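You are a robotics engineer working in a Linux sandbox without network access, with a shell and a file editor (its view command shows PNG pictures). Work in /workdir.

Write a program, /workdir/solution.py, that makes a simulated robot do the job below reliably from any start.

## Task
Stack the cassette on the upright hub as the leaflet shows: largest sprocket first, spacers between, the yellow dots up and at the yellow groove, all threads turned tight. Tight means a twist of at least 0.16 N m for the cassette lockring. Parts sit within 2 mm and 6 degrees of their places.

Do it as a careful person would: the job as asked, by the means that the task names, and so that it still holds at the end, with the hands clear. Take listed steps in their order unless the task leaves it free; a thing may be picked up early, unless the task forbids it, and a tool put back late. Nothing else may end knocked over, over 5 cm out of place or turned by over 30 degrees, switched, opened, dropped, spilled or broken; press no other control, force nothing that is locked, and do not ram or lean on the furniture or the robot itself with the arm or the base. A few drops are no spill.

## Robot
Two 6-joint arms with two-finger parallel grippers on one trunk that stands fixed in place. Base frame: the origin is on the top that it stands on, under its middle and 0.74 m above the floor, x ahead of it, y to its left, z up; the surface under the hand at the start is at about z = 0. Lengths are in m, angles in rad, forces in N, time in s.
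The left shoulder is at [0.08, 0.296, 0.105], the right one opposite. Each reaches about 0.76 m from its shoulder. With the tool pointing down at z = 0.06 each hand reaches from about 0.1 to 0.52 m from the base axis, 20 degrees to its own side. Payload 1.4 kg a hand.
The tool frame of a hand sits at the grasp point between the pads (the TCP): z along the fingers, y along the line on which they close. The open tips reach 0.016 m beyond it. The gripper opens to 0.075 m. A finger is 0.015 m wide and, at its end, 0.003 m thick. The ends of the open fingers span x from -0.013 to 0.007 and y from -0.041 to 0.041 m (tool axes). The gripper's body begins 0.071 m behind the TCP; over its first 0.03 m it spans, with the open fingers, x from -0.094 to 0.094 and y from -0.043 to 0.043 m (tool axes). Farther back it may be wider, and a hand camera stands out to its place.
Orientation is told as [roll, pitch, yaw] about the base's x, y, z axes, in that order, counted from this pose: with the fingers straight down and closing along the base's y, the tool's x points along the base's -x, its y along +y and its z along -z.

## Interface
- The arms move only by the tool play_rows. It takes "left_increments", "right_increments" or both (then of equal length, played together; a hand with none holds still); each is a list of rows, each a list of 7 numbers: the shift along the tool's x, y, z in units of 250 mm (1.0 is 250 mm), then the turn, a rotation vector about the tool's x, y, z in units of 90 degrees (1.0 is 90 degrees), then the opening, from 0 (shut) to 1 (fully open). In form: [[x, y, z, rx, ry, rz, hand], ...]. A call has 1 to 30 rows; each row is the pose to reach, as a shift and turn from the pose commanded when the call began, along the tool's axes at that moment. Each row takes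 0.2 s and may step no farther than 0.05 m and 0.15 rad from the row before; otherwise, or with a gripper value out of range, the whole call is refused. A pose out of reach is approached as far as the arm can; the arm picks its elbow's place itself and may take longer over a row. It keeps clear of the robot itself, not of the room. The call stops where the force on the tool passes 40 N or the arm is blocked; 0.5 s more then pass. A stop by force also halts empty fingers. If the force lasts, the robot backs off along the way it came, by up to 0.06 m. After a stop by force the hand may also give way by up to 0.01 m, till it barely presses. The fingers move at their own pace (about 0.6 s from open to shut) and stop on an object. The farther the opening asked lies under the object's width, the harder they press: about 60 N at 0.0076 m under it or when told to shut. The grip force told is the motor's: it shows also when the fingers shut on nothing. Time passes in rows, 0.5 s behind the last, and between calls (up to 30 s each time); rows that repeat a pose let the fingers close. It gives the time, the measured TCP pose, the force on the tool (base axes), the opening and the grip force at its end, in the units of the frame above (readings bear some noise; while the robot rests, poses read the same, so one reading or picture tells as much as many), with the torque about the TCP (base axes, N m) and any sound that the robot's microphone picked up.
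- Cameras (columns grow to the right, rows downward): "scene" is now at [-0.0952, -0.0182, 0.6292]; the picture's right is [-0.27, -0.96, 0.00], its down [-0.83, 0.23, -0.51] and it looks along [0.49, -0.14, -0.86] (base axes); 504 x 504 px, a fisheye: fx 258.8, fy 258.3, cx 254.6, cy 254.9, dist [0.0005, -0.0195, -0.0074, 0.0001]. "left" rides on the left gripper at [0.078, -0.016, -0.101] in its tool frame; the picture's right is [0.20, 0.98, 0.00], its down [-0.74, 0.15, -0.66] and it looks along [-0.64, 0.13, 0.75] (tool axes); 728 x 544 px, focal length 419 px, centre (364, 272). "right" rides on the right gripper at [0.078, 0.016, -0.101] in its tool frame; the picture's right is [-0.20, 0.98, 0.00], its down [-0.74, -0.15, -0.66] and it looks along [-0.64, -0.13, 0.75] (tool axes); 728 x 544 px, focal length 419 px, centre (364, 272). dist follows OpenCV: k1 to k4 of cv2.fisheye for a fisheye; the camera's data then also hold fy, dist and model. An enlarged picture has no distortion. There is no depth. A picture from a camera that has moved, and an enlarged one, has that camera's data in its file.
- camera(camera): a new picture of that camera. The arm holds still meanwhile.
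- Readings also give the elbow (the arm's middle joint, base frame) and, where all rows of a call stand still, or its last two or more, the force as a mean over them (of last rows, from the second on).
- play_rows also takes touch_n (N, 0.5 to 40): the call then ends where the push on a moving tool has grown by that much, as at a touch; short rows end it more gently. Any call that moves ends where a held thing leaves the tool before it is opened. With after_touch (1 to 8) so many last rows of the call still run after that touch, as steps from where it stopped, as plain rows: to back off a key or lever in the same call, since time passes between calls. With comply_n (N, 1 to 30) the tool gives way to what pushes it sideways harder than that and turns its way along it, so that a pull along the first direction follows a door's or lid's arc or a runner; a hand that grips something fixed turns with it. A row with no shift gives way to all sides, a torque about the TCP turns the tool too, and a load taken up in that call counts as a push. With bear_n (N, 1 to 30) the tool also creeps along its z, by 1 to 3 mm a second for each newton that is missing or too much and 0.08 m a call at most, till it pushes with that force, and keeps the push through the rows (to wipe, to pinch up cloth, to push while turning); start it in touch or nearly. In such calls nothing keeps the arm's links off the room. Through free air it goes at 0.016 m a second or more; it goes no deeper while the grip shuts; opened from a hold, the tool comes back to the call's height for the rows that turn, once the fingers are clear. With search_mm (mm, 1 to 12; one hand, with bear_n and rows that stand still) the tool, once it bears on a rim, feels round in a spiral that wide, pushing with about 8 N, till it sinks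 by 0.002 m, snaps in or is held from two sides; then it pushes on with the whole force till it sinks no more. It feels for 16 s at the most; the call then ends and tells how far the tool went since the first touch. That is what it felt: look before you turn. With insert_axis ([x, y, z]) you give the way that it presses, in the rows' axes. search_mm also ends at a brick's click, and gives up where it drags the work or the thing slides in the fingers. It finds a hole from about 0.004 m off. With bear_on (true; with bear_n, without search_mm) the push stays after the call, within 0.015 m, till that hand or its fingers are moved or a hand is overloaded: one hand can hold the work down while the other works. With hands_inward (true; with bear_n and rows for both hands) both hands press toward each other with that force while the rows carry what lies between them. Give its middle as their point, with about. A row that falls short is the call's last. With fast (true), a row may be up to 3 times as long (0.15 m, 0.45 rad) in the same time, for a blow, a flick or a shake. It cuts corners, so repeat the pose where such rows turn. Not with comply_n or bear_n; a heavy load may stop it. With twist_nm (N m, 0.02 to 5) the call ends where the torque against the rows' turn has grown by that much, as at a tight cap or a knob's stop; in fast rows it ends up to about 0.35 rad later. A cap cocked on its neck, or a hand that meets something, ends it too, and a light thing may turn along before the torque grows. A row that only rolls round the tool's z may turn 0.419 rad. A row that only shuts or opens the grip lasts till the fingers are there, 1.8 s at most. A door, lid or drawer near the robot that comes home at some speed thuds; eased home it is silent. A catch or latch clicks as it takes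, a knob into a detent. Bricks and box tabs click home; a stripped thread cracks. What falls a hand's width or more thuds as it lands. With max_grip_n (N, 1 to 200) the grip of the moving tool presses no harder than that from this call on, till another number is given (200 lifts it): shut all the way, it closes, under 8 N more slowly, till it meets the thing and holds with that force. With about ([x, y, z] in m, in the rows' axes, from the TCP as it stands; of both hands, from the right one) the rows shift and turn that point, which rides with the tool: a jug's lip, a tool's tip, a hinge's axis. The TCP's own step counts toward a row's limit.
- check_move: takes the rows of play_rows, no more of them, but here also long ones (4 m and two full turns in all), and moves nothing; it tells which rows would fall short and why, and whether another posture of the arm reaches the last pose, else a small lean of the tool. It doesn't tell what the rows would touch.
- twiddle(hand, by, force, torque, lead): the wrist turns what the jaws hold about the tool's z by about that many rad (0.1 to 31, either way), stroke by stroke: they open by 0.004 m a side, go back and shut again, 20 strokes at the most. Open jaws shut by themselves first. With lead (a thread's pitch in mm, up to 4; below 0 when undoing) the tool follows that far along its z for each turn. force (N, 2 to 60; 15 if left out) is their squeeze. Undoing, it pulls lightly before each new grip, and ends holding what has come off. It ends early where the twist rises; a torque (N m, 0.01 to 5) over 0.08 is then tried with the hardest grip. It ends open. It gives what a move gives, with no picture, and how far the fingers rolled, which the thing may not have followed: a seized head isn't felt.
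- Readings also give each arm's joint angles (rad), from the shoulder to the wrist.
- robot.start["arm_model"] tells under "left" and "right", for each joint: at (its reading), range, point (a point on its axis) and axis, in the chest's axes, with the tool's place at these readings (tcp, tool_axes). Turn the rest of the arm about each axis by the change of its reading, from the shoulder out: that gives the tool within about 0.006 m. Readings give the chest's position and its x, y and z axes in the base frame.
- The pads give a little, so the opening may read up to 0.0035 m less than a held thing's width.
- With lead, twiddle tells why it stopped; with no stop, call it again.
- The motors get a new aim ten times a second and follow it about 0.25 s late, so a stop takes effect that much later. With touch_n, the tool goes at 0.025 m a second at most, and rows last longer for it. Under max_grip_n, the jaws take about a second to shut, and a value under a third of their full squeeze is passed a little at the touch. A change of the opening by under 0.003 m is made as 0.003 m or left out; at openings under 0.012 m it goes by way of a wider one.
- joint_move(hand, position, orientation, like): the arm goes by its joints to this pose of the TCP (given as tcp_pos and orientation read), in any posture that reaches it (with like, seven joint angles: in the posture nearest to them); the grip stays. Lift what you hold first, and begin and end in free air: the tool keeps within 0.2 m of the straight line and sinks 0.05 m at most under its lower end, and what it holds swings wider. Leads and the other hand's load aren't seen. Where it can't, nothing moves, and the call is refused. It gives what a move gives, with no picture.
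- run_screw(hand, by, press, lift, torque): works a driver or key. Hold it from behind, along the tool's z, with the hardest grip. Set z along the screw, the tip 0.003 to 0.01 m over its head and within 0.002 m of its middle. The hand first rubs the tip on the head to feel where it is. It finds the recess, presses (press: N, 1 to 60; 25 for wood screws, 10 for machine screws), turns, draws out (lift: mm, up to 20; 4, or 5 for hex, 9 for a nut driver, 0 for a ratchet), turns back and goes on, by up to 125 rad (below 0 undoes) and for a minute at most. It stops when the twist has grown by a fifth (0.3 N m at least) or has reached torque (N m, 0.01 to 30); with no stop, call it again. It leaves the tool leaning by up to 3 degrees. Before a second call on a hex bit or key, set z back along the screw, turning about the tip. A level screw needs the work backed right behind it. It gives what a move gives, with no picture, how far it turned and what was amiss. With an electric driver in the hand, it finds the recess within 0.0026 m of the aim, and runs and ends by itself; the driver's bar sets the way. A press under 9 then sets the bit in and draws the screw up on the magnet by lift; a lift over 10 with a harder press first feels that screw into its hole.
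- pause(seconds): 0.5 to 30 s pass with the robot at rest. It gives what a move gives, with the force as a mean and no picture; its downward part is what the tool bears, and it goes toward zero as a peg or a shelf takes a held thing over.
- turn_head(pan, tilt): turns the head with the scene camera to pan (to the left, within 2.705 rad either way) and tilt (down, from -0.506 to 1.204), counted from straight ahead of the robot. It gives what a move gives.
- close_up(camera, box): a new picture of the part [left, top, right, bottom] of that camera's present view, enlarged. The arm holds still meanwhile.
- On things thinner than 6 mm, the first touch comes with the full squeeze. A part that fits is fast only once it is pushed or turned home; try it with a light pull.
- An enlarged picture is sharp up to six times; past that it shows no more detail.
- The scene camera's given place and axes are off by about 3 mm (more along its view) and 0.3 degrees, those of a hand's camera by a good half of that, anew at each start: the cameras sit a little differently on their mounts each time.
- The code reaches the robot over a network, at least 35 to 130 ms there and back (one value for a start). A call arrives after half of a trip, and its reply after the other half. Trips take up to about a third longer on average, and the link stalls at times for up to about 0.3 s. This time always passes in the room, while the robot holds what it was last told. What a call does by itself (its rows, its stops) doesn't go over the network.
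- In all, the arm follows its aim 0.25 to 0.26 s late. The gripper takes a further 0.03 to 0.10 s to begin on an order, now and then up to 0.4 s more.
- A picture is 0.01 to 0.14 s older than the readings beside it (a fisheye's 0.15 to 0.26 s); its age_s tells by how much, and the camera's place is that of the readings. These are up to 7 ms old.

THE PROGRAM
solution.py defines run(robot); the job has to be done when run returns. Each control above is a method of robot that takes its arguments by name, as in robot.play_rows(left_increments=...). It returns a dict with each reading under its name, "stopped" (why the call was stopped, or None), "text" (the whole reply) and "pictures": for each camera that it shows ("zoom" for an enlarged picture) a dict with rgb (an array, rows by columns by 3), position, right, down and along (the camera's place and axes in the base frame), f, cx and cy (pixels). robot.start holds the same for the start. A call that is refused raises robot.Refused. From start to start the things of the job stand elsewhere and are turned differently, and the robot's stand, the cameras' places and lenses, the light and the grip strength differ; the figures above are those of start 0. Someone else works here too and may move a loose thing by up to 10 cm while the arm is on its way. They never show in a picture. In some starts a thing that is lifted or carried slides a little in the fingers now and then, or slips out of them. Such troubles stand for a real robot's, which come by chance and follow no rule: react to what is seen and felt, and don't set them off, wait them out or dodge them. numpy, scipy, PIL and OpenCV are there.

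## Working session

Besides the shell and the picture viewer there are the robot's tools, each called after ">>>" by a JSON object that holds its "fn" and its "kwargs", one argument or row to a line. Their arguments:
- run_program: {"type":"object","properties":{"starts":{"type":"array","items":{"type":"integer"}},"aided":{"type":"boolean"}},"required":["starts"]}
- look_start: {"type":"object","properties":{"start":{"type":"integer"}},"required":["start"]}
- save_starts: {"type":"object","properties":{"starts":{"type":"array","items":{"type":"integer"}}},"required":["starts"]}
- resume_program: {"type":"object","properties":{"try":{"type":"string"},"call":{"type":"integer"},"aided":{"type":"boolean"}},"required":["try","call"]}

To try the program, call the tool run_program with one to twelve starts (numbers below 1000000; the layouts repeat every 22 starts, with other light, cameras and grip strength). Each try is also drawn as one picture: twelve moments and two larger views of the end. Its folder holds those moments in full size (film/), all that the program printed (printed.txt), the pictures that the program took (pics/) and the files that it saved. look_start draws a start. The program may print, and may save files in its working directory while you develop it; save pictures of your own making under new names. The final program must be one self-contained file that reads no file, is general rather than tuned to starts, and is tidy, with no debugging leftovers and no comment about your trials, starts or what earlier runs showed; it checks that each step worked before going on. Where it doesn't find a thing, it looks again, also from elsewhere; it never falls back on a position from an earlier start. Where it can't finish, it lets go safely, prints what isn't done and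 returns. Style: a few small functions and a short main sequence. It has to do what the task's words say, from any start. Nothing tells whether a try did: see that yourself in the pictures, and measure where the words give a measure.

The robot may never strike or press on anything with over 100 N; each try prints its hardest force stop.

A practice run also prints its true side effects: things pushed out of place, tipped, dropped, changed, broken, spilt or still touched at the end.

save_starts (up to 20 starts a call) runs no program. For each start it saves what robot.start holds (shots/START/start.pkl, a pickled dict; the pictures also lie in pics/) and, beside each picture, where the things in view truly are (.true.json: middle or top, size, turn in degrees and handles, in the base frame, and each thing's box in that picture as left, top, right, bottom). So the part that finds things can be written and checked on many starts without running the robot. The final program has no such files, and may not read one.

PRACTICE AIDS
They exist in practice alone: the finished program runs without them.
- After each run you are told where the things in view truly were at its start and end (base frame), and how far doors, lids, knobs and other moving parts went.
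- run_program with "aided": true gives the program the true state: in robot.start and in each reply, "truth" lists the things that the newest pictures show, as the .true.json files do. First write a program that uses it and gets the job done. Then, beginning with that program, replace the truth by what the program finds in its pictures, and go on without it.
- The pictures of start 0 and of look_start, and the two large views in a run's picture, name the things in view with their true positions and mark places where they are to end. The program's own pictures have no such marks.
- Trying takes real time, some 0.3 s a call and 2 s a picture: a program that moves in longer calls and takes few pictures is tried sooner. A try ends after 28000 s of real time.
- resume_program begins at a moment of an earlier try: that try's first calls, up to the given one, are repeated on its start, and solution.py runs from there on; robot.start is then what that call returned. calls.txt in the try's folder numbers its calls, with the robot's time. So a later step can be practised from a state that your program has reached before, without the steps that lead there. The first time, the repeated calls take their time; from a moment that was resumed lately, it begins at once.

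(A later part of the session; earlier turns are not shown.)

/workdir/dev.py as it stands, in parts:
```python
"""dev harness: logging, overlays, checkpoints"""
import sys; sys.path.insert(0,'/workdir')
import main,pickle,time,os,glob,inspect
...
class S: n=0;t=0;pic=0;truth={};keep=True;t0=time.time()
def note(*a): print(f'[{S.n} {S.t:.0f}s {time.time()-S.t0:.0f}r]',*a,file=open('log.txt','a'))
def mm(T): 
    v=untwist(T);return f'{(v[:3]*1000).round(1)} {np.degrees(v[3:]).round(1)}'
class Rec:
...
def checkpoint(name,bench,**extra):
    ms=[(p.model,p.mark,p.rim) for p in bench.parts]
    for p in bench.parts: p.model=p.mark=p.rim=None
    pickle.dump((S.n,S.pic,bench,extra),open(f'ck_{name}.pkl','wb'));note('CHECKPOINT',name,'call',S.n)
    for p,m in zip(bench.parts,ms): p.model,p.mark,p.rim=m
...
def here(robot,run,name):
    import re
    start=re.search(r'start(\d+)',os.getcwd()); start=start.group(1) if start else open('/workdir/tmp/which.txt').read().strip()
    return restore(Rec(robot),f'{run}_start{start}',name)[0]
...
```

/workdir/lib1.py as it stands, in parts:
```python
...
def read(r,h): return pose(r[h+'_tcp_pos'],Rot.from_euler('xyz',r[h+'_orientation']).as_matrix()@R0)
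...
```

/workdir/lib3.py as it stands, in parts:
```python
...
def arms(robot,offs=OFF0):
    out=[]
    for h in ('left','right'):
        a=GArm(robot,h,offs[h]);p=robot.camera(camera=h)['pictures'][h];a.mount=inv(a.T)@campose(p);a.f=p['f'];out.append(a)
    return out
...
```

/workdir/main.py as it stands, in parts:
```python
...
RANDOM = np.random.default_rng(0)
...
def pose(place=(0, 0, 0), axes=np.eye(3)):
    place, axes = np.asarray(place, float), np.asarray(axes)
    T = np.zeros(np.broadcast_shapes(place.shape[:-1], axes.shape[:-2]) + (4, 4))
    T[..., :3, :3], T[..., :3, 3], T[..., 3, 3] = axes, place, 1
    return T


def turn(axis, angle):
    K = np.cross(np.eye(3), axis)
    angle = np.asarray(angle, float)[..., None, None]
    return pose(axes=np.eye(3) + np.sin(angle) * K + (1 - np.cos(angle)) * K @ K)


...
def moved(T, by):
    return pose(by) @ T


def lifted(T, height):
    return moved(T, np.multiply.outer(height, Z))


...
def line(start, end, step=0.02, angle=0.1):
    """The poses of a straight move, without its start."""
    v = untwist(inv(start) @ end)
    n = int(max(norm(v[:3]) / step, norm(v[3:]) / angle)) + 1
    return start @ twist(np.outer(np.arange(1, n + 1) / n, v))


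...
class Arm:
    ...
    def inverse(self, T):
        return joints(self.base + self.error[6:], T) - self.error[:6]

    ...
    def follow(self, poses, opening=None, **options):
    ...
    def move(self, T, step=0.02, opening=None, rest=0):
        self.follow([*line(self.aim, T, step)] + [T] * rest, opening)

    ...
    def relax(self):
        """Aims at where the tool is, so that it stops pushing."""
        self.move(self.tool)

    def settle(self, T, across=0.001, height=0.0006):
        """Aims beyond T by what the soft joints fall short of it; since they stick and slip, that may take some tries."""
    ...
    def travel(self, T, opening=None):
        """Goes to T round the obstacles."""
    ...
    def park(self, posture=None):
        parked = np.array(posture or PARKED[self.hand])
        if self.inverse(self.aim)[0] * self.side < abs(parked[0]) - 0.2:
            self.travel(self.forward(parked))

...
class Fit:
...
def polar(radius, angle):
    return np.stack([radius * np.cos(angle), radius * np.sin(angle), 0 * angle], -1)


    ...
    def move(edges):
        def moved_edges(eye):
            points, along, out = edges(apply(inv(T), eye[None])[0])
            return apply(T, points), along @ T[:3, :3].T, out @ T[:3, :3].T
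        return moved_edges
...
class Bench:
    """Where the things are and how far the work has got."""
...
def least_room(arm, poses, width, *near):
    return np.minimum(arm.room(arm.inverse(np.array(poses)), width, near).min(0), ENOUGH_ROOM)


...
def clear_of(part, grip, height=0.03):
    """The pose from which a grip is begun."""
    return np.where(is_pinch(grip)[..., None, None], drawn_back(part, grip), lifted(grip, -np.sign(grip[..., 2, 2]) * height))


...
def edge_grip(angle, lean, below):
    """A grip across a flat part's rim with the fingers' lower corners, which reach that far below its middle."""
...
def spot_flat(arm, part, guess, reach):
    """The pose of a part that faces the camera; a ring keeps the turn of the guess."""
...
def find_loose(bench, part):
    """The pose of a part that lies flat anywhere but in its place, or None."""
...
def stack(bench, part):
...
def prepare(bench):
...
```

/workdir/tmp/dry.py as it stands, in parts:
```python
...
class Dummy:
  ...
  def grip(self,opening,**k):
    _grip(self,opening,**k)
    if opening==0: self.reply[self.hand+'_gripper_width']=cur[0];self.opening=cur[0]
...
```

```bash
cd /workdir
cat > solution.py <<'E'
import sys; sys.path.insert(0,'/workdir')
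from dev import *
def run(robot):
    b=here(robot,'057' if '262' in open('/workdir/tmp/which.txt').read() else '052','a');part=b.parts[0];S.keep=False;arm=b.arms[0]
    part.loose=None
    for lean,force,push in [(l,f,0.006) for _ in range(2) for l in (35,40,45) for f in (22,32,45)]:
      try:
        if part.loose is None:
            arm.park();part.loose=find_loose(b,part);part.loose=part.loose@turn(Y,np.pi*(part.loose[2,2]<0))
        note('===',lean,force,push);arm.barred=[]
        ang=np.pi/2+np.arange(36)*np.pi/18;span=part.radius-0.017
        mid=polar(part.radius-span/2,ang)
        grips=np.concatenate([pose(mid)@edge_grip(ang+s*np.pi/2,np.radians(lean),0.0006) for s in (1,-1)])
        room=least_room(arm,[lifted(part.loose,h)@grips for h in (0,0.03)],span+0.008,'room','board','rack','foot')
        q=arm.inverse(part.loose@grips)
        k=(room+RANDOM.uniform(0,0.004,len(q))-0.001*abs(q[:,5])).argmax();grip=grips[k];note('k',k,room[k],q[k])
        arm.travel(part.loose@clear_of(part,grip),span+0.008)
        guess,part.loose=part.loose,None
        seen=spot_flat(arm,part,guess,0.022);raw=S.last[1].place;part.loose=seen
        close=seen@clear_of(part,grip,0.006)
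        arm.follow([*line(arm.aim,close,0.01)]);arm.settle(close)
        arm.move(lifted(arm.aim,-0.006-push),0.005,rest=1);note('rel',mm(inv(raw@grip)@arm.tool),'lag',((arm.tool-arm.aim)[:3,3]*1000).round(1))
        arm.follow([arm.aim]*6,0,max_grip_n=force);note('shut',round(arm.width*1000,1))
        low=arm.tool
        if arm.width>0.03:
            arm.move(lifted(low,0.04),0.004,rest=1);note('   up',round(arm.width*1000,1))
            arm.move(lifted(low,0.05)@turn(Y,0.1),rest=1);arm.move(lifted(low,0.05)@turn(Y,-0.2),rest=1)
            arm.move(moved(low,(-0.0,0.03,0.05)),0.045);arm.move(moved(low,(0.0,0,0.04)),0.045);note('SHAKEN',round(arm.width*1000,1))
            arm.move(lifted(low,0.0),0.005,rest=1)
      except Trouble as e:
        pass
      arm.relax();arm.grip(span+0.008,max_grip_n=200)
      arm.move(lifted(arm.aim,0.03),0.01)
E
```

```text
(no output)
```

>>> {"fn": "resume_program", "kwargs": {
  "try": "057_start262",
  "call": 60
}}

```text
start 262: the program ran to its end; ended at 383 s after 209 calls; force stops 0; side effects: none; picture: runs/060_start262/film.png
truly, at the start (base frame, m): thirty six tooth sprocket middle [0.394, 0.154, 0.086], turned 90.0 degrees; sprocket spacer middle [0.329, -0.128, 0.027], turned -84.0 degrees; thirty two tooth sprocket middle [0.356, 0.155, 0.078], turned 90.0 degrees; twenty eight tooth sprocket middle [0.318, 0.155, 0.07], turned 90.0 degrees; sprocket spacer middle [0.345, -0.272, 0.027], turned -84.0 degrees; twenty four tooth sprocket middle [0.28, 0.155, 0.062], turned 90.0 degrees; sprocket spacer middle [0.353, -0.343, 0.027], turned -84.0 degrees; twenty one tooth sprocket middle [0.241, 0.155, 0.056], turned 90.0 degrees; sprocket spacer middle [0.361, -0.415, 0.027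], turned -84.0 degrees; eighteen tooth sprocket middle [0.203, 0.156, 0.05], turned 90.0 degrees; sprocket spacer middle [0.263, -0.172, 0.027], turned -84.0 degrees; sixteen tooth sprocket middle [0.165, 0.156, 0.046], turned 90.0 degrees; sprocket spacer middle [0.271, -0.244, 0.027], turned -84.0 degrees; fourteen tooth sprocket middle [0.179, -0.157, 0.025], turned -84.0 degrees; sprocket spacer middle [0.279, -0.315, 0.027], turned -84.0 degrees; twelve tooth sprocket middle [0.189, -0.247, 0.025], turned -84.0 degrees
truly, at the end (base frame, m): thirty six tooth sprocket middle [0.167, -0.014, 0.001], turned 167.0 degrees; sprocket spacer middle [0.329, -0.128, 0.027], turned -84.0 degrees; thirty two tooth sprocket middle [0.357, 0.155, 0.078], turned 90.0 degrees; sprocket spacer middle [0.337, -0.2, 0.027], turned -84.0 degrees; twenty eight tooth sprocket middle [0.318, 0.155, 0.07], turned 90.0 degrees; sprocket spacer middle [0.345, -0.272, 0.027], turned -84.0 degrees; twenty four tooth sprocket middle [0.28, 0.155, 0.062], turned 90.0 degrees; sprocket spacer middle [0.353, -0.343, 0.027], turned -84.0 degrees; twenty one tooth sprocket middle [0.241, 0.155, 0.057], turned 90.0 degrees; sprocket spacer middle [0.361, -0.415, 0.027], turned -84.0 degrees; eighteen tooth sprocket middle [0.203, 0.156, 0.051], turned 90.0 degrees; sprocket spacer middle [0.263, -0.172, 0.027], turned -84.0 degrees; sixteen tooth sprocket middle [0.165, 0.156, 0.047], turned 90.0 degrees; sprocket spacer middle [0.271, -0.244, 0.027], turned -84.0 degrees; fourteen tooth sprocket middle [0.179, -0.157, 0.025], turned -84.0 degrees; twelve tooth sprocket middle [0.189, -0.247, 0.025], turned -84.0 degrees
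```

```bash
cd /workdir && grep -v "spot_flat\|find_loose\|trouble" runs/060_start262/log.txt | cut -d']' -f2- | sed 's/!! play_rows stopped in/LOST/; s/(left hand).*//; s/\(0\.0[0-9][0-9]\)[0-9]*/\1/' | tr '\n' ' ' | sed 's/===/\n/g' | tr -s ' '; echo 254 > tmp/which.txt
```

```text
 loose [119.4 18.7 1. ] [ 0.2 0.6 56.3] 
 35 22 0.006 k 59 0.02 [-1.21 -0.25 2.55 0.18 -0.06 0.05] rel [-1.1 -0.2 -0.4] [-1.1 0.5 0.6] lag [-0. -0. 5.3] shut 0.0 
 35 32 0.006 k 59 0.02 [-1.23 -0.26 2.54 0.2 -0.04 0.04] rel [-1.5 -1. 0.2] [-0.9 0.3 0.9] lag [ 0.2 -0.9 4.8] shut 57.1 LOST row 13 
 35 45 0.006 k 59 0.02 [-1.25 -0.25 2.53 0.19 -0.01 -0.01] rel [-1.9 -1. 0.1] [-0.9 0.9 0.7] lag [-0.3 -0.4 5.9] shut 56.8 LOST row 13 
 40 22 0.006 k 59 0.02 [-1.26 -0.33 2.63 0.09 0.03 -0.05] rel [-2.4 -1. 0.9] [-0.8 0.4 0.6] lag [ 0. -1. 5.1] shut 57.1 LOST row 13 
 40 32 0.006 k 59 0.02 [-1.27 -0.32 2.62 0.09 0.06 -0.09] rel [-1.2 -1.7 -0.3] [-1.2 0.4 0.7] lag [-0.3 -0.4 5.1] shut 7.3 
 40 45 0.006 k 59 0.02 [-1.32 -0.3 2.61 0.09 0.14 -0.18] rel [-0.7 -0.3 -0.7] [-0.9 0.5 1. ] lag [-0.4 -0.2 6.5] shut 56.8 LOST row 4 
 45 22 0.006 k 58 0.010 [-1.16 -0.34 2.69 -0.05 -0.05 0.04] rel [-2.1 -0.6 0.5] [-0.7 0.4 0.9] lag [ 0.5 -1.2 5.5] LOST row 1 
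 45 32 0.006 k 58 0.010 [-1.19 -0.36 2.7 -0.04 0.03 -0.04] rel [-1.5 -0.4 0.5] [-0.9 0.1 0.8] lag [-0.1 -0.9 5.5] shut 0.0 
 45 45 0.006 k 11 0.011 [-1.57 0.39 1.84 0.97 0.76 -1.74] rel [ 0.3 -1.1 -0.9] [-0.4 -1. 0.5] lag [-0.5 -1.7 8.3] shut 57.1 up 57.1 !! ['left hand out of reach, approached as far as the arm can: row 3 (row 3: joint 6 at its end (1 is at the shoulder); short by 0.002 m and 0.052 rad)'] 
 35 22 0.006 k 10 0.02 [-1.49 0.36 1.83 0.96 0.59 -1.68] rel [ 0.6 -1.1 -0.8] [-0.7 -0.9 0.4] lag [-0.5 -1.5 8.6] shut 57.1 LOST row 3 
 35 32 0.006 k 10 0.02 [-1.48 0.39 1.79 0.98 0.59 -1.69] rel [-0.4 -1.1 -0.6] [-0.5 -1. 0.5] lag [-0.1 -1.5 9.1] LOST row 4 
 35 45 0.006 k 11 0.02 [-1.45 0.45 1.7 1.1 0.58 -1.86] rel [ 1. -1.7 -1. ] [ 0.1 -0.7 -0.4] lag [-2. -0.7 3.9] shut 57.1 up 57.1 LOST row 2 
 40 22 0.006 k 11 0.02 [-1.49 0.44 1.74 1.09 0.66 -1.86] rel [ 0.7 -1. -0.9] [ 0.2 0. -0.2] lag [-1.3 -1.6 6.8] shut 57.4 up 57.4 !! ['left hand out of reach, approached as far as the arm can: row 3 (row 3: joint 6 at its end (1 is at the shoulder); short by 0.001 m and 0.087 rad)'] 
 40 32 0.006 k 10 0.02 [-1.51 0.43 1.76 1.12 0.66 -1.8 ] rel [ 0.1 -1.1 -0.3] [-0.2 -1. 0.1] lag [ 0. -1.6 8.7] shut 1.0 
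 40 45 0.006 k 10 0.02 [-1.5 0.42 1.77 1.07 0.67 -1.85] rel [-0.8 -1.3 -0.1] [-0.5 -0.9 0.2] lag [ 1. -0.9 7.4] shut 57.1 LOST row 9 
 45 22 0.006 k 10 0.009 [-1.57 0.42 1.8 1.02 0.76 -1.79] rel [-0.7 -1.5 -0.4] [-0.3 -0.6 0.1] lag [ 0.6 -1.2 7.6] LOST row 1 
 45 32 0.006 k 10 0.009 [-1.57 0.41 1.82 0.98 0.76 -1.74] rel [-0.1 -1.1 -0.7] [-0.2 -0.8 0.3] lag [-0.7 -0.3 4.7] LOST row 1 
 45 45 0.006 k 58 0.009 [-1.18 -0.3 2.68 -0.06 0.09 -0.11] 
```

>>> {"fn": "resume_program", "kwargs": {
  "try": "052_start254",
  "call": 56
}}

```text
start 254: the program crashed; ended at 318 s after 173 calls; force stops 1, the hardest at 40 N; side effects: none; picture: runs/061_start254/film.png
truly, at the start (base frame, m): thirty six tooth sprocket middle [0.316, 0.075, 0.086], turned 64.0 degrees; sprocket spacer middle [0.416, -0.262, 0.027], turned -109.0 degrees; thirty two tooth sprocket middle [0.282, 0.092, 0.078], turned 64.0 degrees; sprocket spacer middle [0.392, -0.33, 0.027], turned -109.0 degrees; twenty eight tooth sprocket middle [0.247, 0.109, 0.07], turned 64.0 degrees; sprocket spacer middle [0.368, -0.398, 0.027], turned -109.0 degrees; twenty four tooth sprocket middle [0.213, 0.125, 0.062], turned 64.0 degrees; sprocket spacer middle [0.344, -0.466, 0.027], turned -109.0 degrees; twenty one tooth sprocket middle [0.178, 0.142, 0.056], turned 64.0 degrees; eighteen tooth sprocket middle [0.144, 0.159, 0.05], turned 64.0 degrees; sprocket spacer middle [0.338, -0.273, 0.027], turned -109.0 degrees; sixteen tooth sprocket middle [0.11, 0.176, 0.046], turned 64.0 degrees; sprocket spacer middle [0.314, -0.341, 0.027], turned -109.0 degrees; fourteen tooth sprocket middle [0.269, -0.223, 0.025], turned -109.0 degrees; sprocket spacer middle [0.29, -0.409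, 0.027], turned -109.0 degrees; twelve tooth sprocket middle [0.239, -0.308, 0.025], turned -109.0 degrees
truly, at the end (base frame, m): thirty six tooth sprocket middle [0.419, 0.017, 0.001], turned -69.0 degrees; sprocket spacer middle [0.416, -0.262, 0.027], turned -109.0 degrees; thirty two tooth sprocket middle [0.282, 0.092, 0.078], turned 64.0 degrees; sprocket spacer middle [0.392, -0.33, 0.027], turned -109.0 degrees; twenty eight tooth sprocket middle [0.247, 0.109, 0.07], turned 64.0 degrees; sprocket spacer middle [0.368, -0.398, 0.027], turned -109.0 degrees; twenty four tooth sprocket middle [0.213, 0.125, 0.062], turned 64.0 degrees; sprocket spacer middle [0.344, -0.466, 0.027], turned -109.0 degrees; twenty one tooth sprocket middle [0.178, 0.142, 0.057], turned 64.0 degrees; sprocket spacer middle [0.321, -0.534, 0.027], turned -109.0 degrees; eighteen tooth sprocket middle [0.144, 0.159, 0.051], turned 64.0 degrees; sprocket spacer middle [0.338, -0.273, 0.027], turned -109.0 degrees; sixteen tooth sprocket middle [0.11, 0.176, 0.047], turned 64.0 degrees; sprocket spacer middle [0.314, -0.341, 0.027], turned -109.0 degrees; fourteen tooth sprocket middle [0.269, -0.223, 0.025], turned -109.0 degrees; sprocket spacer middle [0.29, -0.409, 0.027], turned -109.0 degrees
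Traceback (most recent call last):
  File "solution.py", line 32, in run
    arm.relax();arm.grip(span+0.008,max_grip_n=200)
                ~~~~~~~~^^^^^^^^^^^^^^^^^^^^^^^^^^^
  File "/workdir/main.py", line 333, in grip
    self.follow([self.aim] * 2, opening, **options)
    ~~~~~~~~~~~^^^^^^^^^^^^^^^^^^^^^^^^^^^^^^^^^^^^
  File "/workdir/main.py", line 327, in follow
    raise Trouble(f"the {self.hand} arm was held up")
main.Trouble: the left arm was held up
```

```bash
cd /workdir && grep -v "spot_flat\|find_loose\|trouble" runs/061_start254/log.txt | cut -d']' -f2- | sed 's/!! play_rows stopped in/LOST/; s/(left hand).*//; s/\(0\.0[0-9][0-9]\)[0-9]*/\1/' | tr '\n' ' ' | sed 's/===/\n/g' | tr -s ' '
```

```text
 loose [455.4 30.2 1. ] [ -0.1 0.3 -143.5] 
 35 22 0.006 k 45 0.02 [-0.47 0.58 1.57 0.45 -0.22 0.35] rel [-0.8 -0.8 -0.3] [-0.1 -0.2 0.1] lag [ 1.5 -0.2 8.8] shut 55.8 LOST row 3 
 35 32 0.006 k 43 0.02 [-0.45 0.73 1.32 0.69 -0.41 0.72] rel [-0.8 0.1 0.3] [-0. 0.1 0.1] lag [ 0. -1.3 8.6] shut 57.5 up 57.5 LOST row 4 
 35 45 0.006 k 45 0.02 [-0.47 0.59 1.55 0.46 -0.23 0.37] rel [-1.4 0.5 -0.1] [-0.3 -0.4 0.1] lag [2.8 0. 6. ] LOST row 2 
 40 22 0.006 k 43 0.019 [-0.46 0.78 1.24 0.77 -0.57 0.94] rel [-1.9 1. 0.4] [-0.5 0.1 0.6] lag [ 0.8 -0.9 4.3] shut 56.4 up 56.4 LOST row 5 
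 40 32 0.006 k 45 0.02 [-0.46 0.59 1.59 0.4 -0.37 0.51] rel [-0.6 -0.6 -0. ] [-0.1 0.1 0.4] lag [ 0. -0.6 7.9] LOST row 2 
 40 45 0.006 k 25 0.02 [-0.54 0.45 1.78 0.55 -0.56 0.92] rel [-0.5 0.4 0.8] [-0.1 0.4 0.1] lag [ 0.9 -0.4 7. ] shut 0.0 
 45 22 0.006 k 46 0.007 [-0.45 0.5 1.78 0.19 -0.37 0.41] rel [-0.8 0.3 0.2] [-0.1 -0.6 0.2] lag [ 0.8 -0.8 7.7] shut 57.1 up 57.1 LOST row 4 
 45 32 0.006 k 44 0.007 [-0.42 0.67 1.48 0.52 -0.6 0.8 ] rel [-0.5 0.9 -0.4] [-0.1 0.2 -0. ] lag [2.2 1.2 8.7] shut 56.1 LOST row 4 
 45 45 0.006 k 44 0.007 [-0.43 0.74 1.34 0.7 -0.66 0.98] rel [-0.8 0.9 0.5] [-0.2 0.2 0.3] lag [ 0.8 -0.4 7.8] shut 56.1 up 56.1 LOST row 4 
 35 22 0.006 k 46 0.02 [-0.48 0.63 1.48 0.56 -0.34 0.57] rel [-1.6 -0.1 0.1] [-0.5 -0.4 0.1] lag [0.9 1.1 3.4] shut 57.1 up 57.1 LOST row 4 
 35 32 0.006 k 44 0.02 [-0.49 0.66 1.43 0.67 -0.43 0.77] rel [-2. 0.1 -0.1] [-2.4 2.2 1.7] lag [-0.3 -0.2 2.8] shut 56.8 up 56.8 SHAKEN 56.8 
 35 45 0.006 k 46 0.02 [-0.52 0.55 1.59 0.52 -0.33 0.55] rel [-1.2 -0.6 -0.4] [-2.9 0. 2. ] lag [0.6 0.3 3. ] shut 0.0 LOST row 2 
```

```bash
cd /workdir && tail -12 runs/061_start254/log.txt | cut -c1-200
cat > tmp/sol_short.py <<'E'
import sys; sys.path.insert(0,'/workdir')
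from dev import *
import traceback
def run(robot):
    b=Bench(Rec(robot));S.keep=False
    def lost(bench,part): raise SystemError
    main.find_loose=lost
    try:
        prepare(b)
        for i,part in enumerate(b.parts[:1]):
            checkpoint(str(i),b);stack(b,part)
    except (Trouble,SystemError) as e:
        note('TROUBLE',repr(e));checkpoint('end',b)
E
cp tmp/sol_short.py solution.py
```

```text
[205 282s 180r] rel [-2.   0.1 -0.1] [-2.4  2.2  1.7] lag [-0.3 -0.2  2.8]
[206 285s 182r] shut 56.8
[207 288s 185r]    up 56.8
[211 292s 190r] SHAKEN 56.8
[215 297s 196r] === 35 45 0.006
[215 297s 196r] k 46 0.02 [-0.52  0.55  1.59  0.52 -0.33  0.55]
[217 299s 199r] f073 spot_flat share 0.46 off [0.6 4.6 0. ] [ 1.5 -3.  -2.5] at [416.2  13.2   4.3]
[217 299s 199r] f074 spot_flat share 0.47 off [-0.   0.1 -0. ] [ 0. -0. -0.] at [416.3  13.1   4.2]
[226 307s 205r] rel [-1.2 -0.6 -0.4] [-2.9  0.   2. ] lag [0.6 0.3 3. ]
[227 311s 207r] shut 0.0
[229 318s 213r]   !! play_rows stopped in row 2 (left hand): the force on the tool passed its limit at 40 N (the readings are from after the stop); the commanded pose is now the measured one []
[229 318s 213r]   ?? trouble ('the left arm was held up',) ['follow', 'grip', 'run', '<module>', '_run_code', '_run_module_as_main']
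```

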